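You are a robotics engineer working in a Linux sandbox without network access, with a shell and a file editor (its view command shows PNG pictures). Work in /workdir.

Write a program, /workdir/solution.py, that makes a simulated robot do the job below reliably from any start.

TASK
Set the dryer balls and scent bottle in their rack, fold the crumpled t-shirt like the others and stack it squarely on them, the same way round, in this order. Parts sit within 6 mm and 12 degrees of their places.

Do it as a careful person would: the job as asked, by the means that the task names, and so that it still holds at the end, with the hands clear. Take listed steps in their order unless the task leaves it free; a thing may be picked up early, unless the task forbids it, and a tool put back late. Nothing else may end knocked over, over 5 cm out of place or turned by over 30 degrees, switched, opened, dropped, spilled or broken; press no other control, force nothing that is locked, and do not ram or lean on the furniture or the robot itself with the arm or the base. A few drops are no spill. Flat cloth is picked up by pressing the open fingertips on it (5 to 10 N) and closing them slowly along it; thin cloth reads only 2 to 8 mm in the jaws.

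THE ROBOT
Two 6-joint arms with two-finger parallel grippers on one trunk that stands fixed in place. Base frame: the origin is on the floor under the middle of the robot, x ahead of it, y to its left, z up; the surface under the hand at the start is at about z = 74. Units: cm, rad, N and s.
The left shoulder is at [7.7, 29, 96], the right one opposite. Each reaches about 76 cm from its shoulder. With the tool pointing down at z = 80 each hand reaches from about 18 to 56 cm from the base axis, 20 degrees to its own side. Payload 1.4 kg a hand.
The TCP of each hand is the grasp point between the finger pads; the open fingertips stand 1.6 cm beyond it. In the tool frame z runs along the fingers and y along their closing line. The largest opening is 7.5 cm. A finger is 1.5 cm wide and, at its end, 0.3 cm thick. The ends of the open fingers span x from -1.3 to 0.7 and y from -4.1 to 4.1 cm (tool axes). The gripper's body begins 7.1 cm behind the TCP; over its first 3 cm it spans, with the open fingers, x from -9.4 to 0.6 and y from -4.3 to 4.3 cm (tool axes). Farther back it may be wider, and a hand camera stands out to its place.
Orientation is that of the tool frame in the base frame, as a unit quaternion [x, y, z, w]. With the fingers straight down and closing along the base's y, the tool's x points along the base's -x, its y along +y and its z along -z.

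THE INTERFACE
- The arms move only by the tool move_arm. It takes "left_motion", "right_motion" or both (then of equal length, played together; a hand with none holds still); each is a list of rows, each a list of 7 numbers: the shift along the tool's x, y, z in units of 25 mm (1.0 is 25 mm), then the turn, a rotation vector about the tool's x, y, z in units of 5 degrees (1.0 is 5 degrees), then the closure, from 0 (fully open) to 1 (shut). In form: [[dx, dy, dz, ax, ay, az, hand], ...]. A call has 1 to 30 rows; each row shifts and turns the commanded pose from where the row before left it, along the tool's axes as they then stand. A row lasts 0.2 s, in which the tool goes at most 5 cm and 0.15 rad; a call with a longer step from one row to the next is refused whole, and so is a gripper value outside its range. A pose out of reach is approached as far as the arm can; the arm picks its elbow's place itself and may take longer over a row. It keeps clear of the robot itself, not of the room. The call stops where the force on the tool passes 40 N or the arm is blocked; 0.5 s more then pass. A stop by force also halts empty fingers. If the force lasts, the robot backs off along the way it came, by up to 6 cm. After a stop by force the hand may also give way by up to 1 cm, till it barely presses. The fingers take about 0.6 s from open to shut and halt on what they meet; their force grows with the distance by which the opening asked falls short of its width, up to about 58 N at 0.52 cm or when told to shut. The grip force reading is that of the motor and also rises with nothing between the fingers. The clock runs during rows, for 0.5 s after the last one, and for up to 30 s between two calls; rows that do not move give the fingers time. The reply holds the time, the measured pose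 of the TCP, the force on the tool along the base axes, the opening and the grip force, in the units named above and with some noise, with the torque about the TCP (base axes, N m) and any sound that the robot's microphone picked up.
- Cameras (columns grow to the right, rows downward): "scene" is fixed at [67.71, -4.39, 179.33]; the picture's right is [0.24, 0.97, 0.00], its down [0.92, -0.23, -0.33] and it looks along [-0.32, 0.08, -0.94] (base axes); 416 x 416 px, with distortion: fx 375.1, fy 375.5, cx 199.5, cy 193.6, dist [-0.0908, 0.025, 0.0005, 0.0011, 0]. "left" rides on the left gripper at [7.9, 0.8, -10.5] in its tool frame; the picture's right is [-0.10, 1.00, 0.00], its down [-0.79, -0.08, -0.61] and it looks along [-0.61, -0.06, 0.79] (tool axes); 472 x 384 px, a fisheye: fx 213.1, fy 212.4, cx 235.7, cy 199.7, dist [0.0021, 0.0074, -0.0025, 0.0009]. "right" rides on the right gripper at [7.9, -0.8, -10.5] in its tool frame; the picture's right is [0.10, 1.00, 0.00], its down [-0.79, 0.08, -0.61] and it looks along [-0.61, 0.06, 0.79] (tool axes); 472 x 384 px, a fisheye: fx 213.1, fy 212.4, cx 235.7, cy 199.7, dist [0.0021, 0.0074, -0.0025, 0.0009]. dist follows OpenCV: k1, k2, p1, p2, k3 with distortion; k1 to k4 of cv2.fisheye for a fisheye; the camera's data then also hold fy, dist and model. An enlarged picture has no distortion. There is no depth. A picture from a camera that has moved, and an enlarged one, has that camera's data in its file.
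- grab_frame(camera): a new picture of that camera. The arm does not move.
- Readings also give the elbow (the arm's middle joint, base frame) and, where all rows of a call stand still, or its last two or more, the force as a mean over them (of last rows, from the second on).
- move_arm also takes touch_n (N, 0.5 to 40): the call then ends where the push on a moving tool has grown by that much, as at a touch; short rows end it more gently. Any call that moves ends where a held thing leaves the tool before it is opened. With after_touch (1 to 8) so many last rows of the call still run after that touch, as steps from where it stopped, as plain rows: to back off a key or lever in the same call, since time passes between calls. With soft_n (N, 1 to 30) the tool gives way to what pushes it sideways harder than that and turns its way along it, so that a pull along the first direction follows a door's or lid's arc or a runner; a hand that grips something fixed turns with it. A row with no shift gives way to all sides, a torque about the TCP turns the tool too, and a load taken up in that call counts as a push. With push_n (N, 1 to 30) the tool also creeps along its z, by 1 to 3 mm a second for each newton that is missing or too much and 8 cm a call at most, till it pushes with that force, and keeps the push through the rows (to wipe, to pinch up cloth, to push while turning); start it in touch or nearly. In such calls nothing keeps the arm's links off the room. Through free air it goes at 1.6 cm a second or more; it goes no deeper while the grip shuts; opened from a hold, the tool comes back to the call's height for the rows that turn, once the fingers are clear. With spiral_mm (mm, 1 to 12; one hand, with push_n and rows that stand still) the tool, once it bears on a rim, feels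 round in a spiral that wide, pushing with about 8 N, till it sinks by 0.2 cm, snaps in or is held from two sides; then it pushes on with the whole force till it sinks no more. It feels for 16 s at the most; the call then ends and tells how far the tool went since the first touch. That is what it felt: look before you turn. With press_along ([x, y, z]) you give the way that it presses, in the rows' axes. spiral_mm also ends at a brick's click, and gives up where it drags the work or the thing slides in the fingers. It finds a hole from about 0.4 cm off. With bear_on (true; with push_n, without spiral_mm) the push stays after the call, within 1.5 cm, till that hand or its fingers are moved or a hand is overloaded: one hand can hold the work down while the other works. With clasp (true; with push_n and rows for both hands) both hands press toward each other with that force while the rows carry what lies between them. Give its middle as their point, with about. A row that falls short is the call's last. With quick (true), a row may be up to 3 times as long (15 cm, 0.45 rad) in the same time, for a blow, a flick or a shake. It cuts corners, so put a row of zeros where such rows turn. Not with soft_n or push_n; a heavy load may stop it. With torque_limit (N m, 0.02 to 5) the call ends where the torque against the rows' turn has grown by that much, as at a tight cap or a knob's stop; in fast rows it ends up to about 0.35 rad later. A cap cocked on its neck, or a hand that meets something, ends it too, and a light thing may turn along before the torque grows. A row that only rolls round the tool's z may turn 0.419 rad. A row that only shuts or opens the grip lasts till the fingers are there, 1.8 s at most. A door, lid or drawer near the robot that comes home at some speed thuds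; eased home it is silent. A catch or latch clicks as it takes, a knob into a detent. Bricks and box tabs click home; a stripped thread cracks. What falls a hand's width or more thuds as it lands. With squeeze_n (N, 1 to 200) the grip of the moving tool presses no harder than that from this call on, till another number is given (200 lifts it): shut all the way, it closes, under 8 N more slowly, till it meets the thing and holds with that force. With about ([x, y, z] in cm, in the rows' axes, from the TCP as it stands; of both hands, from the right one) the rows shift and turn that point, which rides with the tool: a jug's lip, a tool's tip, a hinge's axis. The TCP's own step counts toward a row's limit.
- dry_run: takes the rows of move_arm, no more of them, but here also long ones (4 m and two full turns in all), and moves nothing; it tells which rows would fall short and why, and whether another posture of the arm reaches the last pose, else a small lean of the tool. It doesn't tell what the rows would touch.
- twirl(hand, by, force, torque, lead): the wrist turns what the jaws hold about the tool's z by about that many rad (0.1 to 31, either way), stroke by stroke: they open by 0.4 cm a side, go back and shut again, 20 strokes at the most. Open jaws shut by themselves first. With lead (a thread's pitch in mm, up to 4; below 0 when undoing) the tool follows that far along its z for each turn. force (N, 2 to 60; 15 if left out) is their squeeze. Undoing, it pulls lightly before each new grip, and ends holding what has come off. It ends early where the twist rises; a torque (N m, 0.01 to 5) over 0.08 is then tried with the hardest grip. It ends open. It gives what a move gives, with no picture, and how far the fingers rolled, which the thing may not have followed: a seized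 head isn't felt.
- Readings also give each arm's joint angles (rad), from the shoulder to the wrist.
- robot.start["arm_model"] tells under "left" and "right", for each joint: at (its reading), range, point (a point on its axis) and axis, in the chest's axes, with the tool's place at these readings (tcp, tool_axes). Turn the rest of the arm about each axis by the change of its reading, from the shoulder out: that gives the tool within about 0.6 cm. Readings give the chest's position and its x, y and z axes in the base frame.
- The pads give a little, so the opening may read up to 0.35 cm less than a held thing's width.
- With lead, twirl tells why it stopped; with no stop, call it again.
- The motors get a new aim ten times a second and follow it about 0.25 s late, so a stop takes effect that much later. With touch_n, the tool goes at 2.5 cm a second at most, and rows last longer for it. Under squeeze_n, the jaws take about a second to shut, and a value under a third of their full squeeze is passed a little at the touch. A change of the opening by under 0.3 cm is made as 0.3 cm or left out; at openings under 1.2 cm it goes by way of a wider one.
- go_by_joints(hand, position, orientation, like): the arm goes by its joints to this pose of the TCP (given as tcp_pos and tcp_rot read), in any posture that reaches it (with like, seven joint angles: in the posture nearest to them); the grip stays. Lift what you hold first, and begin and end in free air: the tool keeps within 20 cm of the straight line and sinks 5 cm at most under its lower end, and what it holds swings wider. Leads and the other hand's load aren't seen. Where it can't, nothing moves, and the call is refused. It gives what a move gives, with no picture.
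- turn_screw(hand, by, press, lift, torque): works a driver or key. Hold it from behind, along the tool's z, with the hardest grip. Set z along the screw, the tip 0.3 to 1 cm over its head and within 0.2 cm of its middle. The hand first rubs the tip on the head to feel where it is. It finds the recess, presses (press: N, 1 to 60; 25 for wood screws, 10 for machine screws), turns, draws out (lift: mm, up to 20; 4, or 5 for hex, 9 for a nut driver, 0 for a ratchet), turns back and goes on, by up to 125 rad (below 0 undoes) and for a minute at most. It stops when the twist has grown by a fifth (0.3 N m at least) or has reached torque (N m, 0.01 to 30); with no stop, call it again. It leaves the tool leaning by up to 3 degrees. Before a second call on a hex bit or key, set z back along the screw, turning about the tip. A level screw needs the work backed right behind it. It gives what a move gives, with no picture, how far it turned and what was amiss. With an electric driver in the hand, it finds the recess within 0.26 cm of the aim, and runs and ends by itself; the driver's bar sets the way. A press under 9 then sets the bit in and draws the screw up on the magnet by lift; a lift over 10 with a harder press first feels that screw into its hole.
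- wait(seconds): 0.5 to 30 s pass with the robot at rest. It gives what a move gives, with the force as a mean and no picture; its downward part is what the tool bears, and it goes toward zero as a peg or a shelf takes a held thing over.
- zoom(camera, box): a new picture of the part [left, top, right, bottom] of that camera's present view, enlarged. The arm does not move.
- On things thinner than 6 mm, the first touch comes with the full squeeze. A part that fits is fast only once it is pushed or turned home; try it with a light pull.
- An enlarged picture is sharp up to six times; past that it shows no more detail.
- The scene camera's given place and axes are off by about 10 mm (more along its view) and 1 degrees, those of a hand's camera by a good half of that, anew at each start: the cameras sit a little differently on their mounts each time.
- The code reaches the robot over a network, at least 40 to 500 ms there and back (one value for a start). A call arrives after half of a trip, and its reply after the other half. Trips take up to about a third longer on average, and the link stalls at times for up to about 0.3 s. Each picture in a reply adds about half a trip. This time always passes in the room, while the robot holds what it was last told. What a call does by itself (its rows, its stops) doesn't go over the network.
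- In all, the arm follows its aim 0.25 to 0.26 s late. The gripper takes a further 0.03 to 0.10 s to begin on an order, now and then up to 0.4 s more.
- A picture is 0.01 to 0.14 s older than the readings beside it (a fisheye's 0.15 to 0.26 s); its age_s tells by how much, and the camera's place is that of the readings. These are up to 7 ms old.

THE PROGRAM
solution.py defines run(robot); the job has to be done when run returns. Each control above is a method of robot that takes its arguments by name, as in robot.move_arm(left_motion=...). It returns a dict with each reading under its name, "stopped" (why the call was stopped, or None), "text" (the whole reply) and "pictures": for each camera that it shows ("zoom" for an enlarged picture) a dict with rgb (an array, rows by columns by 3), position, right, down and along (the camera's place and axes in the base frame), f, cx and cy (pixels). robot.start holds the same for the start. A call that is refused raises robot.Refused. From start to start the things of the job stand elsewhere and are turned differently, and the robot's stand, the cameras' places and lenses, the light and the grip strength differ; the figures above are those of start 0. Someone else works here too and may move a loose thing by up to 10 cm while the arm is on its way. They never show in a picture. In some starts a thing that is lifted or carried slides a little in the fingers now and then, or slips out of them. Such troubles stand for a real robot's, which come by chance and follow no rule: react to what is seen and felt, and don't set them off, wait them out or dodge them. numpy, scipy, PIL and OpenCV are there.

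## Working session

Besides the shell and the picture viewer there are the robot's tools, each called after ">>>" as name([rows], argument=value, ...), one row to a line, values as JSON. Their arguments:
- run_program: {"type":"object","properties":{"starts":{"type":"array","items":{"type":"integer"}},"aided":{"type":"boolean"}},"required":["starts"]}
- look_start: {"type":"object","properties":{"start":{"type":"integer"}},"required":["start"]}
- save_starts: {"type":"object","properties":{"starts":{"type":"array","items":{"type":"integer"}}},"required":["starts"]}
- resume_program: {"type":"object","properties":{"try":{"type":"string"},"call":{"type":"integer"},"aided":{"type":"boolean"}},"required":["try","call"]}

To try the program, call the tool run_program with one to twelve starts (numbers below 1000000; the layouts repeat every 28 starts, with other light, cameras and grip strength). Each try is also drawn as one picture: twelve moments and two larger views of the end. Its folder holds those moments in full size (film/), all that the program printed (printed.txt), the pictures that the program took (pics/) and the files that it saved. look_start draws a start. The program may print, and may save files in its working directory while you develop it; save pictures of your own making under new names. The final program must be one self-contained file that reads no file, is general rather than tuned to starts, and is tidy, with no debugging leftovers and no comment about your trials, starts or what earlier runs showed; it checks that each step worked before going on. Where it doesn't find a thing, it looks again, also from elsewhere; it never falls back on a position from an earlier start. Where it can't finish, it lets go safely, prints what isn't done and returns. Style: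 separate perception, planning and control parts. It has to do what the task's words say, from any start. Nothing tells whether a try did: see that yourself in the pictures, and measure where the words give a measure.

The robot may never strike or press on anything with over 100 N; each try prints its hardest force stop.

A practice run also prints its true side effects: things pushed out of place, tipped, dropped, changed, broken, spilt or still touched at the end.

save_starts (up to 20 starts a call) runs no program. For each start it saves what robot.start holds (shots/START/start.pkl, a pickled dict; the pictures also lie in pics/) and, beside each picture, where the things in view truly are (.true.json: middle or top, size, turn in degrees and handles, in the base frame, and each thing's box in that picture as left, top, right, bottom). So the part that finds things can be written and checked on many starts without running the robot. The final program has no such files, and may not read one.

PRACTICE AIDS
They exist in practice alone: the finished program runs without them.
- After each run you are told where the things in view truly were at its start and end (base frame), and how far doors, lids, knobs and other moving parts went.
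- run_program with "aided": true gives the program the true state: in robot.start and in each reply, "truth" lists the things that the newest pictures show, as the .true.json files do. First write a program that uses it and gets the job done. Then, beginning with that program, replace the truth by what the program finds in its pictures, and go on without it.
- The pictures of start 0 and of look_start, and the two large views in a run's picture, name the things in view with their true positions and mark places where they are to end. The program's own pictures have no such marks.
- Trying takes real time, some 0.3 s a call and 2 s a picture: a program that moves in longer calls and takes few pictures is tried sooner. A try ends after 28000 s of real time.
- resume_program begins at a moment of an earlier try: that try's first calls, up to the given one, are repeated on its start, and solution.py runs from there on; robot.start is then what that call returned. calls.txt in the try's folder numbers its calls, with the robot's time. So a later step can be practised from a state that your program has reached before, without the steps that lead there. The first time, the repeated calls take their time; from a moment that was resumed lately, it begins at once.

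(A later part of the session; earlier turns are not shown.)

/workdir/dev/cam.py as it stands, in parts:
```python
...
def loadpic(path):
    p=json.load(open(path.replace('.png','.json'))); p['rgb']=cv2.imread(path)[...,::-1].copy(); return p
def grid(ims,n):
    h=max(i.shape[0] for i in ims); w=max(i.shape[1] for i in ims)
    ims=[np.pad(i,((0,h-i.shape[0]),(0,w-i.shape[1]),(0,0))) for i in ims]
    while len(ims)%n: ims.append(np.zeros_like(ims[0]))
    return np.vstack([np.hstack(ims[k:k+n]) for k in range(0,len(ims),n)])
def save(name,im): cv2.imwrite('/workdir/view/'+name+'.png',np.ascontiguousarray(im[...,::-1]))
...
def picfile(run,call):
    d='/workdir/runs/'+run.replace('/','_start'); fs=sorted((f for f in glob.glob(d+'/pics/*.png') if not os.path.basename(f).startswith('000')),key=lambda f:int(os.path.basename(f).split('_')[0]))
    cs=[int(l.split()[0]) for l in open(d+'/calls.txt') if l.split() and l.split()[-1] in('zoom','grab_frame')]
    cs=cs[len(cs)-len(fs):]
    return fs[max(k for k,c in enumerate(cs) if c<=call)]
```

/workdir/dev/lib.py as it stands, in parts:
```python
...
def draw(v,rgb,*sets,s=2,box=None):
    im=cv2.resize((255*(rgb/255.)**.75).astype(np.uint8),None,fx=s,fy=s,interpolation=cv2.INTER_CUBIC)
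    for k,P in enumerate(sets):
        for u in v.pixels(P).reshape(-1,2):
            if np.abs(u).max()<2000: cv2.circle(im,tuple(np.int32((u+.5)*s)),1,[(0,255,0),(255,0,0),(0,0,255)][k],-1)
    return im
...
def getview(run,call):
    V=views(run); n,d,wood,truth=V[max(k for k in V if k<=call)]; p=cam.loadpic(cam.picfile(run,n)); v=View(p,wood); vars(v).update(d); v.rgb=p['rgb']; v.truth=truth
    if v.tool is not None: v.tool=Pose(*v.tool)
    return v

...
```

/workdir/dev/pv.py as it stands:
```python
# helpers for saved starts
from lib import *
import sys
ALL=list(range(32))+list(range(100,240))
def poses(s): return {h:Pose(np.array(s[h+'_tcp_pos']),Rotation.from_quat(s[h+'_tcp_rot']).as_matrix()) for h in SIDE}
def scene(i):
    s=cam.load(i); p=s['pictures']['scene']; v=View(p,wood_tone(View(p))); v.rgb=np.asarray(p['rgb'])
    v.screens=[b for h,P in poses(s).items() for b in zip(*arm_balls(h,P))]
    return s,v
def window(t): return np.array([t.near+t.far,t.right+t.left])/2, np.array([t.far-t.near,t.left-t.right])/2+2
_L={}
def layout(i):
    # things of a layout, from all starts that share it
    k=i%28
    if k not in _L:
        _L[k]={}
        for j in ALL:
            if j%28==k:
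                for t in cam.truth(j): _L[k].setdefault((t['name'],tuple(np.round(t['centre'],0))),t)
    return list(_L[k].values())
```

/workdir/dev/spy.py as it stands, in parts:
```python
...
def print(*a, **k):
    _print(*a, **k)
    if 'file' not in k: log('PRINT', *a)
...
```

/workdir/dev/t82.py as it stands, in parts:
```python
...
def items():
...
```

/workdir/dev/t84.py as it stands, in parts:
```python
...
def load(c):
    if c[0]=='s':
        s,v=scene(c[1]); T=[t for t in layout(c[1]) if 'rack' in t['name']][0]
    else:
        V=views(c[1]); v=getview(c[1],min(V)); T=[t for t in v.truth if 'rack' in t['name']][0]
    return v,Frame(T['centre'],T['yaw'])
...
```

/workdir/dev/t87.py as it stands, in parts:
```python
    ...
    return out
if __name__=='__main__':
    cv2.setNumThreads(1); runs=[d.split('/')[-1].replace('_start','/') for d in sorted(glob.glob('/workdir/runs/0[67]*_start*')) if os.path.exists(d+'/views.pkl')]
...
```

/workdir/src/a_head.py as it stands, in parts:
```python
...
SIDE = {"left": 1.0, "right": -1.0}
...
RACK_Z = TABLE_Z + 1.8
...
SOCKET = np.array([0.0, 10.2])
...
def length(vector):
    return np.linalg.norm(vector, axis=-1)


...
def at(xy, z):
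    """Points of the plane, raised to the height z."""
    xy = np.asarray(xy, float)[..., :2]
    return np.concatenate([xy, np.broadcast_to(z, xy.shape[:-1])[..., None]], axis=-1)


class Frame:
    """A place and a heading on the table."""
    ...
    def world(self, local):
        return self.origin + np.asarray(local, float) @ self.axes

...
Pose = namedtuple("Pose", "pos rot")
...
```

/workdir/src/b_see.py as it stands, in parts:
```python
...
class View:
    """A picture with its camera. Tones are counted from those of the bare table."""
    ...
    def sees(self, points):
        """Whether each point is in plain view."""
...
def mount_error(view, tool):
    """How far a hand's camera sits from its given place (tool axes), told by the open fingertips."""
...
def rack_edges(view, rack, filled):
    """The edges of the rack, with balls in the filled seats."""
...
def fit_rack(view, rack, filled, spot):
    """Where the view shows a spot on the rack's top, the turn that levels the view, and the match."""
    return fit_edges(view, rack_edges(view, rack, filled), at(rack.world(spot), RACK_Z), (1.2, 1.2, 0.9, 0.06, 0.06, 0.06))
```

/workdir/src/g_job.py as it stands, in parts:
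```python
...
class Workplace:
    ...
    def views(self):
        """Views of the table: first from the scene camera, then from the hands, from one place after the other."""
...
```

```bash
cd /workdir/dev; cat > t88.py <<'EOF'
from pv import *
import multiprocessing as mp,os
def one(r):
    V=views(r); out={'left':[],'right':[]}
    for k in sorted(V):
        d=V[k][1]
        if d['fisheye'] and d['opening']>7.4:
            f=cam.picfile(r,k); h='left' if 'left' in f else 'right'
            if len(out[h])>=9: continue
            p=cam.loadpic(f); out[h].append(mount_error(View(p,V[k][2]),Pose(*d['tool'])))
    return r,out
def st(i):
    s=cam.load(i); P=poses(s); return [mount_error(View(s['pictures'][h]),P[h]) for h in SIDE]
if __name__=='__main__':
    cv2.setNumThreads(1); runs=[d.split('/')[-1].replace('_start','/') for d in sorted(glob.glob('/workdir/runs/071_start*')+glob.glob('/workdir/runs/063_start*'))]
    R=mp.Pool(2).map(one,runs,1)
    for r,o in R:
        for h,m in o.items():
            if not m: continue
            m=np.array(m); dev=length(m-np.median(m,0))
            if dev.max()>0.35 or r=='071/116': print(r,h,'median',np.median(m,0),dev, m[:3].ravel())
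    S=np.array(mp.Pool(2).map(st,ALL,4)); N=length(S); print(np.percentile(N,(50,90,95,98,99,100)),S.reshape(-1,3).std(0),np.median(S.reshape(-1,3),0)); print([(ALL[i],j,S[i,j]) for i,j in zip(*np.nonzero(N>1.3))])
EOF
time python t88.py
```

```text
063/32 left median [-0.29  0.62  0.75] [0.65 0.09 0.05 0.31 0.14 0.09 0.21 0.36 0.09] [-0.36  0.42  1.36 -0.36  0.63  0.81 -0.29  0.56  0.75]
063/32 right median [0.9  0.36 0.53] [0.02 0.11 0.1  0.4 ] [0.9  0.36 0.51 0.9  0.4  0.42 1.   0.35 0.54]
063/33 left median [-0.03 -0.44  0.07] [0.19 0.63 0.02 0.11 0.08 0.19 0.09 0.24 0.06] [-0.08 -0.26  0.09  0.59 -0.4   0.01 -0.04 -0.46  0.07]
063/36 left median [-0.24 -0.37  0.71] [0.08 0.1  0.21 0.43 0.42 0.4  0.15 0.11] [-0.22 -0.29  0.71 -0.28 -0.31  0.64 -0.07 -0.43  0.83]
063/36 right median [0.65 0.52 0.05] [0.1  0.1  0.19 0.24 0.06 0.27 0.81 0.37 0.15] [ 0.56  0.49  0.05  0.72  0.49  0.11  0.74  0.59 -0.11]
063/39 left median [ 0.38  0.4  -0.18] [0.42 0.12 0.14 0.1  0.22 0.5  0.14 0.28 0.12] [ 0.77  0.53 -0.07  0.41  0.29 -0.21  0.5   0.38 -0.13]
063/42 left median [-0.95  0.48  1.23] [0.64 0.31 0.07 0.05 0.6  0.2  0.37 0.38 0.2 ] [-0.97  0.43  1.87 -0.95  0.43  1.54 -0.89  0.46  1.23]
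063/45 left median [-0.   -0.45  1.15] [0.16 0.11 0.37 0.42 0.07 0.04 0.11 0.25 0.46] [ 0.04 -0.3   1.15  0.07 -0.42  1.22  0.03 -0.35  0.8 ]
063/52 right median [ 0.27 -0.2   0.11] [0.08 0.43 0.53 0.17 0.09] [ 0.36 -0.2   0.11  0.27 -0.2  -0.32  0.29  0.04  0.59]
063/53 left median [-0.03  0.01 -0.4 ] [0.47 0.12 0.05 0.17 0.16 0.22 0.18 0.33 0.23] [ 0.16  0.14  0.01 -0.08  0.03 -0.51 -0.08  0.02 -0.4 ]
063/57 left median [ 0.49 -0.91 -0.25] [0.35 0.14 0.33 0.18 0.06 0.03 0.14 0.14 0.08] [ 0.58 -0.7   0.02  0.4  -0.91 -0.35  0.47 -0.84 -0.58]
071/116 left median [ 0.69  0.1  -0.5 ] [0.49 0.1  0.14 0.92 0.33 0.04 0.12 0.13 0.14] [ 0.66 -0.01 -0.02  0.6   0.1  -0.49  0.69  0.22 -0.55]
071/116 right median [-0.18 -0.33 -0.84] [0.01 0.24 0.05 0.22] [-0.17 -0.32 -0.83 -0.18 -0.33 -1.08 -0.19 -0.37 -0.85]
071/147 left median [ 0.09  0.28 -0.41] [0.28 0.07 0.07 0.17 0.17 0.17 0.39 0.29 0.1 ] [ 0.27  0.4  -0.24  0.02  0.28 -0.41  0.07  0.25 -0.36]
071/159 left median [-0.09 -0.3  -0.35] [0.12 0.11 0.17 0.15 0.06 0.24 0.26 0.59 0.23] [-0.09 -0.17 -0.35 -0.02 -0.23 -0.31 -0.09 -0.21 -0.49]
071/164 left median [-0.    0.6   0.37] [0.08 0.01 0.04 1.3  0.45 0.08 0.16 0.23 0.19] [-0.02  0.68  0.37 -0.01  0.6   0.37 -0.03  0.62  0.37]
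071/164 right median [ 0.62  0.6  -0.12] [0.12 0.4  0.82 0.08 0.23] [ 0.71  0.6  -0.2   0.55  0.61 -0.52  1.44  0.58 -0.12]
071/169 left median [-0.74  0.38  0.32] [0.48 0.13 0.41 0.26 0.08 0.04 0.36 0.97 0.06] [-0.58  0.46  0.76 -0.76  0.38  0.19 -0.88  0.52  0.68]
071/188 right median [-0.02  0.57  0.07] [0.07 0.87 0.73 0.07] [-0.02  0.63  0.1  -0.01  0.88  0.89  0.64  0.5  -0.24]
071/204 right median [-0.75  0.36  1.09] [0.08 0.09 0.02 0.15 0.24 0.45 0.17 0.25 0.2 ] [-0.75  0.33  1.16 -0.72  0.42  1.16 -0.77  0.36  1.09]
071/234 left median [-0.29  0.15 -0.31] [0.37 0.07 0.16 0.04 0.01 0.1  0.14 0.18 0.07] [-0.2   0.31  0.01 -0.32  0.21 -0.29 -0.29  0.19 -0.47]
071/36 left median [-0.16 -0.39  0.53] [0.16 0.08 0.22 0.02 0.22 0.38 0.06 0.22 0.06] [-0.28 -0.34  0.63 -0.16 -0.47  0.51 -0.25 -0.39  0.73]
[0.76 1.28 1.51 1.83 1.96 4.62] [0.57 0.38 0.62] [0.1 0.1 0. ]
[(3, np.int64(0), array([-0.88, -0.28,  1.48])), (5, np.int64(0), array([ 1.34,  0.38, -1.38])), (6, np.int64(1), array([ 0.66,  0.41, -1.31])), (7, np.int64(0), array([-0.38,  0.21,  1.31])), (12, np.int64(0), array([ 0.93,  0.24, -0.92])), (19, np.int64(0), array([-1.16, -0.08,  1.47])), (22, np.int64(0), array([ 1.02,  0.42, -0.8 ])), (24, np.int64(0), array([-1.46,  0.6 ,  0.04])), (31, np.int64(1), array([ 0.89,  0.23, -1.21])), (101, np.int64(1), array([ 0.74, -0.09, -1.21])), (104, np.int64(1), array([ 0.82,  0.6 , -0.82])), (111, np.int64(0), array([-0.24,  0.42,  1.39])), (116, np.int64(0), array([-2.  , -1.54,  3.87])), (133, np.int64(0), array([-0.83,  0.46,  0.9 ])), (138, np.int64(0), array([ 1.51,  0.31, -1.37])), (144, np.int64(0), array([-1.24,  0.32,  0.48])), (146, np.int64(1), array([-0.59, -0.45,  1.36])), (148, np.int64(0), array([-0.48, -0.17,  1.36])), (148, np.int64(1), array([ 1.24, -0.71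,  0.42])), (156, np.int64(0), array([ 0.84, -0.79, -0.76])), (158, np.int64(1), array([ 0.79, -0.25, -1.62])), (183, np.int64(1), array([-0.31, -0.93,  1.1 ])), (186, np.int64(1), array([-0.45,  0.46,  1.29])), (189, np.int64(0), array([ 0.59, -0.07, -1.49])), (191, np.int64(1), array([ 0.74,  0.55, -1.37])), (204, np.int64(1), array([-0.92,  0.29,  1.61])), (207, np.int64(1), array([-0.75,  0.21,  1.56])), (216, np.int64(1), array([ 1.03,  0.11, -1.12])), (220, np.int64(0), array([-1.84,  0.51,  1.31])), (220, np.int64(1), array([ 1.6 ,  0.4 , -1.07])), (221, np.int64(1), array([-0.24,  0.83,  1.06])), (224, np.int64(0), array([-1.06,  0.61,  0.59])), (230, np.int64(0), array([-0.75,  0.09,  1.24])), (234, np.int64(1), array([-1.19,  0.33,  0.87]))]
real	0m16.419s
user	0m25.683s
sys	0m5.521s
```

```bash
cd /workdir/dev; cat > t89.py <<'EOF'
from pv import *
ims=[]
for a in sys.argv[1:]:
    r,ks=a.split(':')
    for k in map(int,ks.split(',')):
        v=getview(r,k); V=views(r); T=[t for j in sorted(V) if j<=k for t in V[j][3] if 'rack' in t['name']][-1]; F=Frame(T['centre'],T['yaw'])
        row=[]
        for name,G in (('true',F),('off',Frame(F.origin+(1.5,-1.5),F.heading))):
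            v.screens=[(v.tool.pos,v.opening/2+.6)]; E=rack_edges(v,G,np.zeros(6,bool)); hole,turn,m=fit_rack(v,G,np.zeros(6,bool),SOCKET); piv=at(G.world(SOCKET),RACK_Z)
            P=hole+(E[:,0]-piv)@turn.T; row.append(P[v.sees(P)]); print(r,k,name,'%.2f'%m,hole-at(F.world(SOCKET),RACK_Z),np.degrees(Rotation.from_matrix(turn).as_rotvec()))
        im=draw(v,v.rgb,*row,s=1.3)[:370,60:540].copy(); cv2.putText(im,f'{r}:{k}',(4,14),0,.45,(255,255,0)); ims.append(im)
cam.save('a',cam.grid(ims,3))
EOF
python t89.py 071/116:45,47,56,61 071/164:60,72
```

```text
071/116 45 true 0.84 [-0.39 -1.39 -1.01] [-1.09  2.9  -4.73]
071/116 45 off 0.83 [-0.37 -1.41 -0.88] [-0.65  3.01 -4.82]
071/116 47 true 0.87 [-0.05 -1.19 -1.22] [-1.75  3.96 -4.89]
071/116 47 off 0.85 [ 0.02 -1.16 -1.12] [-0.5   3.14 -5.37]
071/116 56 true 0.89 [ 0.36 -1.03 -1.52] [-4.05  4.19 -5.82]
071/116 56 off 0.90 [ 0.43 -1.11 -1.49] [-4.2   4.59 -5.67]
071/116 61 true 0.76 [ 0.46 -1.7  -1.12] [-2.19 -0.11 -5.14]
071/116 61 off 0.76 [ 0.45 -1.7  -1.13] [-2.37 -0.45 -5.06]
071/164 60 true 0.51 [-0.13  0.23  0.82] [ 7.03 -4.69 -1.56]
071/164 60 off 0.57 [-0.11  0.13  0.8 ] [ 8.5  -4.64 -1.82]
071/164 72 true 0.66 [ 0.15  0.06 -0.92] [ 0.18  1.19 -0.79]
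071/164 72 off 0.61 [ 0.21 -0.07 -0.92] [-0.66  0.77 -1.86]
```

```bash
cd /workdir; wc -l src/*.py; cat src/g_job.py
```

```text
   227 src/a_head.py
   487 src/b_see.py
   328 src/b_see_cloth.py
    43 src/c_eyes.py
   262 src/d_plan.py
   336 src/e_plan_cloth.py
   173 src/f_control.py
   599 src/g_job.py
   540 src/h_fold.py
    17 src/z_run.py
  3012 total
# ----------------------------------------------------------------------------------------------
# The job
# ----------------------------------------------------------------------------------------------

HOVER = 7.0
BALL_FORCE, BOTTLE_FORCE = 20.0, 50.0


class Workplace:
    """The robot, and what is known about the things on its table."""

    def __init__(self, robot):
        self.arms = Arms(robot)
        self.eyes = Eyes(robot, self.arms)
        self.table = self.rack = self.bottle = self.pile = None
        self.balls, self.filled, self.bottle_seated = [], np.zeros(len(SEATS), bool), False
        self.bottle_axis, self.bottle_handled = UP, False
        self.cloth, self.false_bottles, self.false_balls = np.zeros((0, 2)), [], []

    def window(self):
        """Middle and half size of the table's top."""
        near, far, right, left = self.table
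        return np.array([near + far, right + left]) / 2, np.array([far - near, left - right]) / 2 + 2

    def views(self):
        """Views of the table: first from the scene camera, then from the hands, from one place after the other."""
        self.arms.park()
        yield self.eyes.scene()
        middle = min(self.window()[0][0], 50.0)
        for y in (25.0, 0.0, -25.0, -50.0):
            yield self.eyes.zoom(np.array([middle, y]), 32.0)
        for hand, sides in (("right", (-50.0, -15.0, -70.0)), ("left", (10.0, 40.0))):
            for y in sides:
                self.arms.travel({hand: lookout(hand, (middle, max(y, self.table.left - 108.0), TABLE_Z), 25.0)})
                yield self.eyes.hand(hand)
            self.arms.park()

    def find_table_and_rack(self):
        """Finds both, and tunes the scene camera to the left arm by a close look at the rack."""
        self.arms.park()
        self.table = find_table(self.eyes.scene())
        for view in self.views():
            rack, match = find_rack(view, *self.window(), range(0, 360, 3), 0.3)
            view = self.eyes.zoom(rack.origin, 23.0)
            rack, match = find_rack(view, rack.origin, 8.0, range(0, 360, 2))
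            log('rack', rack.origin, rack.heading, match)  #D
            if match < 0.28:
                continue
            rack, middle = choose_rack(view, rack_twins(rack, reversed_too=True))
            self.arms.park(["right"])
            self.arms.travel({"left": lookout("left", at(rack.origin, RACK_Z))})
            view = self.eyes.hand("left")
            close, _ = find_rack(view, rack.origin, 6.0, rack.heading + np.arange(-8, 9, 2))
            guesses = [*rack_twins(Frame(close.origin, rack.heading)), rack]
            seen, turn, match = max((fit_rack(view, guess, filled_seats(view, guess), (0.0, 0.0)) for guess in guesses), key=last)
            way = (seen - view.tool.pos) @ turn
            log('rack close', view.tool.pos + way, '%.2f' % match, 'scene', middle, tr('rack', view.tool.pos + way))  #D
            if match > 0.5:
                self.rack = Frame(view.tool.pos + way, rack.heading)
                self.eyes.offset += at(self.rack.origin, RACK_Z) - middle
                self.arms.park()
                self.table = find_table(self.eyes.scene())
                return
        raise Trouble("the rack was not found")

    def look_at_rack(self):
        """Finds the rack anew, with the arms out of the way. Gives the view."""
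        self.arms.park()
        view = self.eyes.zoom(self.rack.origin, 27.0)
        rack, _ = find_rack(view, self.rack.origin, 13.0, self.rack.heading + np.arange(-60, 61, 1.5))
        if length(rack.world(SEATS) - self.rack.world(SEATS)).max() > 2.0:
            log('   rack jumped', self.rack.origin, rack.origin, rack.heading - self.rack.heading)  #D
            rack, _ = choose_rack(view, [*rack_twins(rack), self.rack])
        self.rack = rack
        self.filled = filled_seats(view, self.rack)
        return view

    def look_at_socket(self):
        """How much it looks like the bottle standing at its socket and like it lying near, and its cap's offset or None."""
        scene = self.look_at_rack()
        socket = at(self.rack.world(SOCKET), RACK_Z - SOCKET_DEPTH)
        close = self.eyes.zoom(socket, 11.0)
        standing, lying = (max(map(first, sightings), default=0.0) for sightings in
                           (upright_bottles(close, socket, 2.5, floor=socket[2]), fallen_bottles(close, socket, 9.0, RACK_Z)))
        log('   cap offset', cap_offset(scene, self.rack, self.filled), '%.2f %.2f' % (standing, lying), tb())  #D
        return standing, lying, cap_offset(scene, self.rack, self.filled)

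    def look_for_balls(self):
        self.balls = []
        for view in self.views():
            if not self.balls:
                plan = Plan(view, *self.window(), TABLE_Z + 2, 0.5)
                self.cloth = plan.xy[::3, ::3][cloth_mask(plan)[::3, ::3]] if not view.fisheye else self.cloth
            known = [*at(np.reshape(self.balls, (-1, 2)), BALL_Z), *at(self.rack.world(SEATS[self.filled]), SEATED_BALL_Z)]
            self.balls += [ball for ball in find_balls(view, self.table, *self.window())
                           if all(view.miss(at(ball, BALL_Z), other) > (4.5 if view.fisheye else 3.3) for other in known)
                           and sum(length(ball - other) < 2.0 for other in self.false_balls) < 3]
            if len(self.balls) + self.filled.sum() >= len(SEATS):
                return

    def look_for_bottle(self):
        def free(xy):
            clear = on_table(self.table, xy, -1.0) & (xy[..., 1] < self.table.left - 2) & (self.rack.distance(xy, RACK_SIZE) > 0.5)
            for ball in self.balls:
                clear &= length(xy - ball) > 3.0
            return clear

        self.bottle = None
        for view in self.views():
            found = []
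            for foot, _ in find_bottle(view, *self.window(), free):
                found += upright_bottles(view if view.fisheye else self.eyes.zoom(foot, 8.0), foot, 3.0, free)
            for foot, axis, _ in find_fallen_bottle(view, *self.window()) * self.bottle_handled:
                middle = foot + BOTTLE_HEIGHT / 2 * axis
                if on_table(self.table, middle[:2], -1.0):
                    floor = RACK_Z if self.rack.distance(middle, RACK_SIZE) < 0 else TABLE_Z
                    found += fallen_bottles(view if view.fisheye else self.eyes.zoom(middle, 9.0), middle, 7.0, floor)
            found = [(score - 0.2 * sum(length(foot - other) < 2.0 for other in self.false_bottles), foot, up) for score, foot, up in found]
            log('bottle candidates', [(round(m, 2), p[:2].round().tolist(), u[2]) for m, p, u in sorted(found, key=first)[::-1][:3]])  #D
            if found and max(found, key=first)[0] > 0.72:
                _, self.bottle, self.bottle_axis = max(found, key=first)
                return

    def look_at_pile(self, distance=20.0):
        """Finds the pile from above, in the readings of the right arm. Gives whether it is there."""
        self.arms.park(["left"])
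        self.arms.travel({"right": lookout("right", at(self.pile.origin, PILE_Z), distance)})
        view = self.eyes.hand("right")
        pile, likeness = find_duck(view, self.pile.origin, 14.0, PILE_Z)
        if likeness < 0.6:
            return False
        for _ in range(2):
            middle, turn, match = fit_pile(view, pile, (0.0, 0.0), (1.5, 1.5, 1.0, 0.07, 0.07, 0.1))
            pile = Frame(middle, pile.heading + angle_of(turn[:, 0]))
        self.pile = Frame(view.tool.pos + (middle - view.tool.pos) @ turn, pile.heading)
        log('pile', self.pile.origin, '%.1f match %.2f %.2f' % (self.pile.heading, likeness, match), tp(self.pile))  #D
        return match > 0.7

    def overlook_pile(self):
        """The right hand's view of the pile from high above."""
        self.arms.travel({"right": overlook("right", at(self.pile.origin, PILE_Z))})
        return self.eyes.hand("right")

    def find_pile(self):
        for view in self.views():
            middle, half = self.window()
            self.pile, likeness = find_duck(view, middle - (0.0, 15.0), half + (0.0, 15.0), PILE_Z)
            if likeness > 0.7 and self.look_at_pile():
                return
        raise Trouble("the pile of folded shirts was not found")

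    def look_at_shirt(self):
        """The shirt's silhouette, with the arms out of the way."""
        best = None
        for view in self.views():
            shirt = find_shirt(view, *self.window(), self.pile)
            if shirt and not view.fisheye:
                reach = length(shirt.rim - shirt.centre).max() + 3.0
                shirt = find_shirt(self.eyes.zoom(shirt.centre, reach), shirt.centre, reach + 3.0, self.pile)
            if shirt and shirt.whole:
                return shirt
            best = max(best, shirt, key=lambda found: found.area if found else 0.0)
        if best is None:
            raise Trouble("the shirt was not found")
        return best

    def obstacles(self, but=None):
        """All that stands on the table, but for the thing at one place."""
        top = np.moveaxis(np.mgrid[-5.6:5.7:1.6, -11.2:11.3:1.6], 0, -1)
        things = [posts(self.balls, BALL_Z + BALL_RADIUS, BALL_RADIUS),
                  posts(self.rack.world(SEATS[self.filled]), SEATED_BALL_Z + BALL_RADIUS, BALL_RADIUS)]
        if self.bottle is not None:
            height = self.bottle[2] + max(BOTTLE_HEIGHT * self.bottle_axis[2], BOTTLE_RADIUS) + 0.5
            line = self.bottle[:2] + np.outer((0.0, 3.0, 6.0), self.bottle_axis[:2])
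            things += [posts(line, height, BOTTLE_RADIUS + 0.6)] * (but is not self.bottle)
        things = np.vstack(things)
        if but is not None:
            things = things[length(things[:, :2] - but[:2]) > 1.0]
        if self.pile is not None:
            things = np.vstack([things, posts(self.pile.world(spaced(FOLDED_OUTLINE, 1.6)[0] * 0.9), PILE_Z, 1.0)])
        return np.vstack([things, posts(self.rack.world(top), RACK_Z - 0.8, 1.0), self.heap()])

    def heap(self):
        """The crumpled shirt as obstacles."""
        return posts(self.cloth, TABLE_Z + 3.5, 0.6)


class Racking:
    """Sets the balls and the bottle in the rack."""

    def __init__(self, place):
        self.place, self.arms, self.eyes = place, place.arms, place.eyes
        self.tilts, self.residuals, self.failed, self.drawn = {}, [], [], 0
        self.held_foot, self.held_up, self.bottle_on_rack = None, None, False

    def run(self):
        """Gives what is left undone."""
        place, failures = self.place, {"ball": 0, "bottle": 0}
        for _ in range(14):
            place.look_at_rack()
            place.look_for_balls()
            if not self.bottle_on_rack and failures["bottle"] < 5:
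                place.look_for_bottle()
            log('survey', np.array(place.table), 'balls', len(place.balls), place.filled * 1, place.bottle)  #D
            steps = [("ball", seat, SEATS[seat]) for seat in np.flatnonzero(~place.filled)] * (failures["ball"] < 9)
            steps += [("bottle", None, SOCKET)] * (place.bottle is not None and not place.bottle_seated and failures["bottle"] < 5)
            steps = [step for step in steps if place.balls or step[0] == "bottle"]
            if not steps:
                break
            steps.sort(key=lambda step: (failures[step[0]] // 2, step[0] == "ball", -stretch("left", place.rack.world(step[2]))))
            for kind, seat, _ in steps:
                try:
                    if kind == "bottle" and place.bottle_axis[2] < 0.5:
                        self.stand_bottle_up()
                        break
                    if kind == "bottle":
                        self.seat_bottle()
                    elif place.balls and not self.seat_ball(seat):
                        break
                except Trouble as trouble:
                    print(f"Racking a {kind}: {trouble}.")
                    failures[kind] += 1
                    self.put_down_all()
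                    break
        if self.residuals:
            self.eyes.offset[:2] += np.median(self.residuals, axis=0)
        self.residuals, place.cloth = [], np.zeros((0, 2))
        empty = int((~place.filled).sum())
        place.balls = [ball for ball in place.balls if on_table(place.table, ball)][:empty]
        return [f"{empty} of the balls not in the rack"] * (empty > 0) + ["the bottle not in the rack"] * (not place.bottle_seated)

    def mend(self):
        """Looks whether all is still in the rack, and puts back what is not. Gives what is left undone."""
        place = self.place
        for _ in range(2):
            standing, _, offset = place.look_at_socket()
            seated = place.bottle_seated and standing > 0.7 and (offset is None or length(offset) < 1.2)
            if seated and place.filled.all():
                return []
        place.bottle_seated = self.bottle_on_rack = seated
        return self.run()

    def put_down_all(self):
        """Sets down whatever a hand still holds, on a free spot or else where it is."""
        arms = self.arms
        for hand in SIDE:
            try:
                if arms.closure[hand] == 1 and arms.opening(hand) > 1.0:
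                    self.set_aside(hand)
                elif arms.closure[hand] > 0:
                    arms.shift({hand: (0, 0, max(0.0, SAFE_Z - arms.aim[hand].pos[2]))})
                    arms.set_opening([hand], FULL_OPENING)
            except Trouble as trouble:
                print(f"Putting a thing down: {trouble}.")
                arms.let_go_gently()
                arms.closure[hand] = 0.0

    def set_aside(self, hand):
        """Sets the held ball or bottle down where both hands reach it. Gives that spot."""
        obstacles, options = self.place.obstacles(), []
        for spot in relay_spots(self.place.table, obstacles)[::3]:
            if self.arms.opening(hand) > 3.5:
                grip = best_grip(hand, at(spot, BALL_Z + 0.3), BALL_HOLD, 6.4, obstacles)
            else:
                grip = best_grip(hand, at(spot, TABLE_Z + BOTTLE_WAIST), BOTTLE_HOLD, 4.0, obstacles, [self.tilts[hand]])
            options += [(grip.score - 0.01 * len(options), grip.pose, spot)] if grip else []
        if not options:
            raise Trouble("there is no free spot on the table")
        _, pose, spot = max(options, key=first)
        self.set_down(hand, pose)
        return spot

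    def set_down(self, hand, pose):
        self.arms.travel({hand: raised(pose, 3.0)})
        self.arms.settle({hand: pose.pos + (0, 0, 3.0)}, 0.6, 1)
        self.arms.shift({hand: (0, 0, -3.4 if self.arms.opening(hand) > 3.5 else -4.6)}, 1.0)
        self.let_go(hand)

    def let_go(self, hand):
        self.arms.set_opening([hand], self.arms.opening(hand) + 0.7)
< truncated lines 293-360 >
...5)
        self.failed.pop()

    def draw_out(self, hand, index, grip):
        """Slides a ball away from the shirt. Were it lifted there, cloth caught with it would come along."""
        place, self.drawn = self.place, self.drawn + 1
        way = way_out(hand, grip.pose, place.table, place.obstacles(place.balls[index]))
        self.take_ball(hand, index, grip, SHALLOW_BALL_HOLD, 6.8)
        log('   draw out', way, self.arms.opening(hand))  #D
        self.arms.shift({hand: way}, 1.5)
        self.arms.shift({hand: -0.6 * UP}, 1.0)
        self.let_go(hand)

    def seat_ball(self, seat):
        """Gives whether a ball went into the seat; if not, one was moved to make it easier."""
        place, arms = self.place, self.arms
        hand, index, grip = self.choose_ball()
        log('   heap room %.1f' % clearance(grip.pose, FULL_OPENING, place.heap()))  #D
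        if self.drawn < 3 and clearance(grip.pose, FULL_OPENING, place.heap()) < 0.9:
            self.draw_out(hand, index, grip)
            return False
        if hand == "right":
            self.take_ball(hand, index, grip)
            spot = self.set_aside(hand)
            place.balls.append(spot)
            hand, index = "left", -1
            grip = best_grip(hand, at(spot, BALL_Z), BALL_HOLD, FULL_OPENING, place.obstacles(spot))
        put = best_grip(hand, at(place.rack.world(SEATS[seat]), SEATED_BALL_Z + 0.3), BALL_HOLD, 6.4, place.obstacles())
        if put is None or grip is None:
            raise Trouble("the seat is out of reach")
        self.take_ball(hand, index, grip)
        arms.travel({hand: raised(put.pose, 5.5)})
        self.check_hold(hand, 2 * BALL_RADIUS - 0.25)
        view, hole, turn = self.sight_hole(hand, SEATS[seat])
        way = (hole - view.tool.pos - view.tool.rot @ BALL_HOLD) @ turn
        target = view.tool.pos + way + (SEATED_BALL_Z - RACK_Z + 0.3) * UP
        arms.shift({hand: target + (0, 0, 2.5) - arms.pose(hand).pos})
        arms.settle({hand: target}, 0.4, 2, (1, 1, 0))
        arms.shift({hand: target - arms.pose(hand).pos}, 1.5)
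        if arms.load(hand) < 3.0:
            arms.settle({hand: target + 0.4 * UP}, 0.6, 1, (0, 0, 1))
        log('   seat', seat, 'tilt', put.tilt, 'score %.1f' % put.score, 'err', arms.pose(hand).pos - target, 'vs plan', target - put.pose.pos)  #D
        self.check_hold(hand, 2 * BALL_RADIUS - 0.25)
        self.let_go(hand)
        place.filled[seat] = True
        return True

    # The bottle

    def take_bottle(self, hand, grip):
        place, arms = self.place, self.arms
        self.failed.append(grip.pose)
        arms.park([OTHER[hand]])
        arms.travel({hand: raised(grip.pose, HOVER)})
        view = self.eyes.hand(hand)
        guesses = [foot for foot, _ in find_bottle(view, place.bottle, 4.0)[:2]] + [place.bottle]
        foot, up, match = max((fit_bottle(view, guess, 0.7) for guess in guesses), key=last)
        log('bottle', hand, place.bottle, 'tilt', grip.tilt, 'score %.1f' % grip.score, 'seen', foot - place.bottle, '%.2f' % match, tr('bottle', foot))  #D
        if match < 0.65:
            place.false_bottles.append(place.bottle)
            self.bottle_on_rack = False
            raise Trouble("the bottle is not where it was")
        self.tilts[hand] = grip.tilt
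        self.grasp_bottle(hand, foot, up)
        self.failed.pop()

    def stand_bottle_up(self):
        """Takes the fallen bottle across its body, turns the hand by a right angle and sets the bottle on its foot."""
        place, arms = self.place, self.arms
        foot, axis, obstacles = place.bottle, place.bottle_axis, place.obstacles(place.bottle)
        plans = [(righting_grips(hand, foot + FALLEN_WAIST * axis, axis, spot, obstacles, self.failed), hand)
                 for spot in relay_spots(place.table, obstacles)[::6] for hand in SIDE]
        plans = [(*plan, hand) for plan, hand in plans if plan]
        if not plans:
            raise Trouble("the fallen bottle is out of reach")
        _, take, put, hand = max(plans, key=first)
        self.failed.append(take.pose)
        arms.park([OTHER[hand]])
        arms.travel({hand: raised(take.pose, HOVER)})
        view = self.eyes.hand(hand)
        guesses = find_fallen_bottle(view, foot + BOTTLE_HEIGHT / 2 * axis, 7.0, foot[2] - BOTTLE_RADIUS)[:2] + [(foot, axis, None)]
        foot, axis, match = max((fit_bottle(view, guess, 0.6, way, 0.12) for guess, way, _ in guesses), key=last)
        log('fallen', hand, place.bottle, place.bottle_axis, 'tilt', take.tilt, 'score %.1f' % take.score, 'seen', foot - place.bottle, axis, '%.2f' % match, tr('bottle', foot + 3.2 * axis))  #D
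        if match < 0.55 or axis @ place.bottle_axis < 0.9:
            place.false_bottles.append(place.bottle)
            raise Trouble("the fallen bottle is not where it was")
        self.tilts[hand] = put.tilt
        self.grasp_bottle(hand, foot, axis, FALLEN_WAIST, FALLEN_HOLD, 0.45)
        self.set_down(hand, put.pose)

    def grasp_bottle(self, hand, foot, up, waist=BOTTLE_WAIST, hold=BOTTLE_HOLD, least_match=0.6):
        """Comes down on the bottle in two steps, looking at it after each, and shuts."""
        place, arms = self.place, self.arms
        place.bottle, place.bottle_axis, place.bottle_handled, self.bottle_on_rack = None, UP, True, False
        arms.plan_opening([hand], 6.0 if up[2] > 0.5 else 5.0)
        for height in (4.5, 0.0):
            target = foot + waist * up + height * UP - arms.pose(hand).rot @ hold
            arms.shift({hand: target - arms.pose(hand).pos}, 2.0)
            arms.settle({hand: target}, 0.35, 2)
            foot, up, match = fit_bottle(self.eyes.hand(hand), foot, 0.5, up)
            if match < .8: log('   again', foot + waist * up + height * UP - arms.pose(hand).rot @ hold - arms.pose(hand).pos, '%.2f' % match)  #D
            if match < least_match:
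                raise Trouble("the bottle has gone")
        tool = arms.pose(hand)
        arms.shut([hand], BOTTLE_FORCE)
        self.check_hold(hand, 2 * BOTTLE_RADIUS - 0.1)
        self.held_foot, self.held_up = (foot - tool.pos) @ tool.rot * (1, 0, 1), up @ tool.rot * (1, 0, 1)
        self.held_up /= length(self.held_up)

    def way_to_socket(self, in_air=False):
        """The true way from the held bottle's foot to the socket's mouth, and the bottle's axis; it may have slid."""
        self.check_hold("left", 2 * BOTTLE_RADIUS - 0.1)
        view, hole, turn = self.sight_hole("left", SOCKET)
        tool = view.tool
        foot, up = tool.pos + tool.rot @ self.held_foot, tool.rot @ self.held_up
        fits = [fit_bottle(view, foot, spread, up, sway) for spread, sway in ((0.3, 0.04), (0.6, 0.15))]
        slid = last(fits[1]) > last(fits[0]) + 0.1
        if last(fits[int(slid)]) > 0.6:
            foot, up, _ = fits[int(slid)]
        log('   way', (hole - foot) @ turn, 'slid', (foot - view.tool.pos) @ view.tool.rot - self.held_foot, 'up', up @ turn, '%.2f %.2f' % (fits[0][2], fits[1][2]), tb())  #D
        if in_air and slid:
            self.held_foot, self.held_up = (foot - tool.pos) @ tool.rot, up @ tool.rot
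        return (hole - foot) @ turn, up @ turn

    def camera_side(self):
        return -at(unit(yaw_and_lean(self.arms.aim["left"].rot)[0]), 0.0)

    def slanted(self, up, slant, most=22.0):
        """The hand's pose that turns the held bottle about its foot, till it leans to the camera by the angle slant."""
        aim, back = self.arms.aim["left"], self.camera_side()
        turn = turn_about(np.cross(UP, back) * math.radians(np.clip(slant - math.degrees(math.asin(up @ back)), -most, most)))
        foot = aim.pos + aim.rot @ self.held_foot
        return Pose(foot + turn @ (aim.pos - foot), turn @ aim.rot)

    def right_bottle(self, up, slant):
        """Sets the bottle upright in its socket, pressing it down; it leans hardly more than by the slant it came with."""
        arms, back = self.arms, self.camera_side()
        slack = (arms.aim["left"].pos - arms.pose("left").pos) @ back
        pose = shifted(self.slanted(up, 0, slant + 3.0), -0.6 * slack * back - 0.8 * UP * (arms.load("left") < 8.0))
        log('   right', reachable("left", pose, 0.03), 'slack %.1f' % slack)  #D
        arms.move({"left": [pose]}, 1.0)

    def seat_bottle(self):
        """Takes the bottle to its socket, by way of a better spot on the table if the hand would have to lean much."""
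        place, arms = self.place, self.arms
        socket, obstacles = at(place.rack.world(SOCKET), RACK_Z - SOCKET_DEPTH), place.obstacles(place.bottle)
        direct = bottle_grips("left", place.bottle, socket, obstacles, self.failed, BOTTLE_SLANTS)
        alone = best_grip("left", socket + BOTTLE_WAIST * UP, BOTTLE_HOLD, 4.0, obstacles, np.add(TILTS, BOTTLE_SLANTS[0]))
        if alone is None:
            raise Trouble("the bottle's socket is out of reach")
        if direct is None or direct[0] < alone.score - 0.1:
            relays = []
            for spot in at(relay_spots(place.table, obstacles)[::5], TABLE_Z):
                onward = bottle_grips("left", spot, socket, obstacles, self.failed, BOTTLE_SLANTS)
                for hand in SIDE:
                    there = bottle_grips(hand, place.bottle, spot, obstacles, self.failed)
                    if there and onward:
                        relays.append((min(there[0], onward[0]), hand, there, onward, spot))
                if relays and max(relays, key=first)[0] > alone.score - 0.1:
                    break
            if relays and (direct is None or max(relays, key=first)[0] > direct[0] + 0.2):
                _, hand, (_, take, put), direct, spot = max(relays, key=first)
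                self.take_bottle(hand, take)
                self.set_down(hand, put.pose)
                place.bottle = spot
        if direct is None:
            raise Trouble("the bottle is out of reach")
        _, take, put = direct
        slant = put.tilt - take.tilt
        self.take_bottle("left", take)
        arms.travel({"left": raised(put.pose, SOCKET_DEPTH + 4.0)})
        log('   socket tilt', put.tilt, slant, 'score %.1f' % put.score, 'foot', self.held_foot)  #D
        self.insert_bottle(slant)
        for tries in range(4):
            self.let_go("left")
            foot, up = self.inspect_socket(0.7 + 0.2 * tries)
            if place.bottle_seated or not self.bottle_on_rack or tries == 3:
                break
            arms.move({"left": [Pose(arms.aim["left"].pos, put.pose.rot)]})
            self.grasp_bottle("left", foot, up)
            way, up = self.way_to_socket()
            if tries == 1 or length(way[:2]) > 1.2:
                self.insert_bottle(slant)
            else:
                self.right_bottle(up, slant)
        if not place.bottle_seated:
            raise Trouble("the bottle does not stand in its socket")

    def inspect_socket(self, leeway):
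        """Tells from above whether the bottle stands right in its socket, wrong, or not there. Gives its foot and axis."""
        place = self.place
        view, hole, turn = self.sight_hole("left", SOCKET)
        fits = [fit_bottle(view, hole - depth * turn[:, 2], spread, turn[:, 2], sway)
                for depth, spread, sway in ((SOCKET_DEPTH, 0.15, 0.05), (0.8, 0.4, 0.2))]
        foot, up, match = fits[int(last(fits[1]) > last(fits[0]) + 0.12)]
        top = (foot + BOTTLE_HEIGHT * up - hole) @ turn
        log('   socket: top', top, up @ turn, '%.2f %.2f' % (fits[0][2], fits[1][2]), tb())  #D
        pose, askew = self.arms.aim["left"], length(top[:2])
        standing, lying, offset = place.look_at_socket()
        from_hand = match > 0.55 and top[2] > 4.5 and (standing > min(lying, 0.72) or match > 0.88)
        from_above = standing > 0.82 and offset is not None
        self.bottle_on_rack = from_hand or from_above
        if match > 0.65 and askew < leeway:
            place.bottle_seated = self.bottle_on_rack and top[2] < BOTTLE_HEIGHT - 0.5 and (offset is None or length(offset) < 0.95)
        else:
            place.bottle_seated = from_above and length(offset) < 0.65 and (match < 0.8 or askew < 1.4)
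        place.bottle = at(place.rack.world(SOCKET), RACK_Z - SOCKET_DEPTH) if self.bottle_on_rack else None
        if place.bottle_seated or not self.bottle_on_rack:
            return foot, up
        self.arms.travel({"left": pose})
        if offset is None or askew > leeway or top[2] > BOTTLE_HEIGHT - 0.5:
            return foot, up
        view, hole, turn = self.sight_hole("left", SOCKET)
        up = at(offset, (CAP_FOOT + BOTTLE_HEIGHT) / 2)
        return fit_bottle(view, hole - SOCKET_DEPTH * turn[:, 2], 0.2, turn @ up / length(up))[:2]

    def lift_bottle(self):
        """Lifts the bottle clear of the rack. The arm first gives up its pull, which would drag the rack along."""
        arms = self.arms
        rise = RACK_Z + BOTTLE_WAIST + 4.0 - arms.aim["left"].pos[2]
        if rise > 2.0:
            arms.shift({"left": at(0.75 * (arms.pose("left").pos - arms.aim["left"].pos), 0.5)}, 1.0)
        arms.shift({"left": max(0.0, rise) * UP})

    def insert_bottle(self, slant):
        """Dips the low edge of the slanted bottle into the socket and draws it down the wall, which centres it."""
        arms, back = self.arms, self.camera_side()
        for short, aside in ((0.8, 0.0), (0.6, 0.0), (1.1, 0.3), (0.5, -0.3)):
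            self.lift_bottle()
            way, up = self.way_to_socket(in_air=True)
            arms.move({"left": [shifted(self.slanted(up, slant), way + 2.6 * UP - 0.8 * back)]}, 1.5)
            mouth = self.way_to_socket(in_air=True)[0] + arms.pose("left").pos
            arms.settle({"left": mouth + 1.1 * UP - short * back + aside * np.cross(UP, back)}, 0.15, 4, (1, 1, 0.6))
            arms.shift({"left": (mouth[2] - 0.6 - arms.pose("left").pos[2]) * UP}, 0.5)
            touch = arms.pose("left").pos[2]
            log('   down', arms.pose("left").pos - mouth, arms.reading['left_ft_force'])  #D
            for _ in range(7):
                moved = arms.pose("left").pos - mouth
                if touch - arms.pose("left").pos[2] > 0.85 or moved[2] < -1.5 or moved @ back > 0.7:
                    break
                arms.shift({"left": 0.7 * back + np.interp(arms.load("left"), (3.0, 5.0, 8.0), (-0.45, -0.2, 0.25)) * UP}, 0.35)
            log('   swept', _, arms.pose("left").pos - mouth, arms.reading['left_ft_force'])  #D
            way, up = self.way_to_socket()
            drop, depth = touch - arms.pose("left").pos[2], mouth[2] - arms.pose("left").pos[2]
            seen_inside = way @ back > 0.1 and way[2] > 0.3 and np.average((way[2], depth, drop + 0.3), weights=(1, 1, 2)) > 0.65
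            if seen_inside or (drop > 0.75 and depth > 0.75 and way @ back > -0.5 and length(way[:2]) < 1.9):
                self.right_bottle(up, slant)
                return
        self.lift_bottle()
        raise Trouble("the bottle does not go into its socket")
```

```bash
cd /workdir; cat src/c_eyes.py; cat src/z_run.py
```

```text
class Eyes:
    """Takes the pictures and corrects them for the cameras' errors."""

    def __init__(self, robot, arms):
        self.robot, self.arms = robot, arms
        self.offset = np.zeros(3)
        self.scene_camera = View(robot.start["pictures"]["scene"])
        self.wood = {name: wood_tone(View(robot.start["pictures"][name])) for name in ("scene", *SIDE)}
        self.mount_errors = {hand: [mount_error(View(robot.start["pictures"][hand]), arms.pose(hand))] for hand in SIDE}

    def _arm_screens(self, hands):
        return [ball for hand in hands for ball in zip(*arm_balls(hand, self.arms.pose(hand)))]

    def _scene_view(self, picture):
        view = View(picture, self.wood["scene"])
        view.position += self.offset
        view.screens = self._arm_screens(SIDE)
        keep(view, self.wood['scene'])  #D
        return view

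    def scene(self):
        return self._scene_view(self.robot.grab_frame(camera="scene")["pictures"]["scene"])

    def zoom(self, centre, half):
        """The scene camera's enlarged view of a round patch of the table."""
        rim = at(np.array([unit(a) for a in range(0, 360, 30)]) * half + centre[:2], TABLE_Z + 2) - self.offset
        pixels, most = self.scene_camera.pixels(rim), min(self.scene_camera.lit.shape) - 1
        side = int(min(np.ptp(pixels, axis=0).max(), most))
        left, top = np.clip((pixels.min(axis=0) + pixels.max(axis=0) - side) / 2, 0, most - side).astype(int).tolist()
        return self._scene_view(self.robot.zoom(camera="scene", box=[left, top, left + side, top + side])["pictures"]["zoom"])

    def hand(self, hand):
        time.sleep(PICTURE_LAG)
        view = View(self.robot.grab_frame(camera=hand)["pictures"][hand], self.wood[hand])
        tool, opening = self.arms.pose(hand), self.arms.opening(hand)
        if opening > 7.4 and len(self.mount_errors[hand]) < 5:
            self.mount_errors[hand].append(mount_error(view, tool))
        view.position += tool.rot @ np.median(self.mount_errors[hand], axis=0)
        view.tool, view.opening, view.screens = tool, opening, self._arm_screens([OTHER[hand]])
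        keep(view, self.wood[hand])  #D
        return view


def run(robot):
    robot = spy(robot)  #D
    place, undone = Workplace(robot), {}
    racking = Racking(place)
    for name, stage in (("finding the rack", place.find_table_and_rack), ("racking", racking.run),
                        ("folding", Folding(place, racking).run), ("racking", racking.mend)):
        try:
            undone[name] = stage() or []
        except Exception as trouble:  # whatever has gone wrong, the hands let go safely
            import traceback; log('EXC', traceback.format_exc()[-400:])  #D
            undone[name] = [f"{name} ({trouble})"]
            place.arms.let_go_gently()
            if place.rack is None:
                break
    place.arms.park()
    undone = sum(undone.values(), [])
    print("Not done: " + "; ".join(undone) if undone else "Done.")
```

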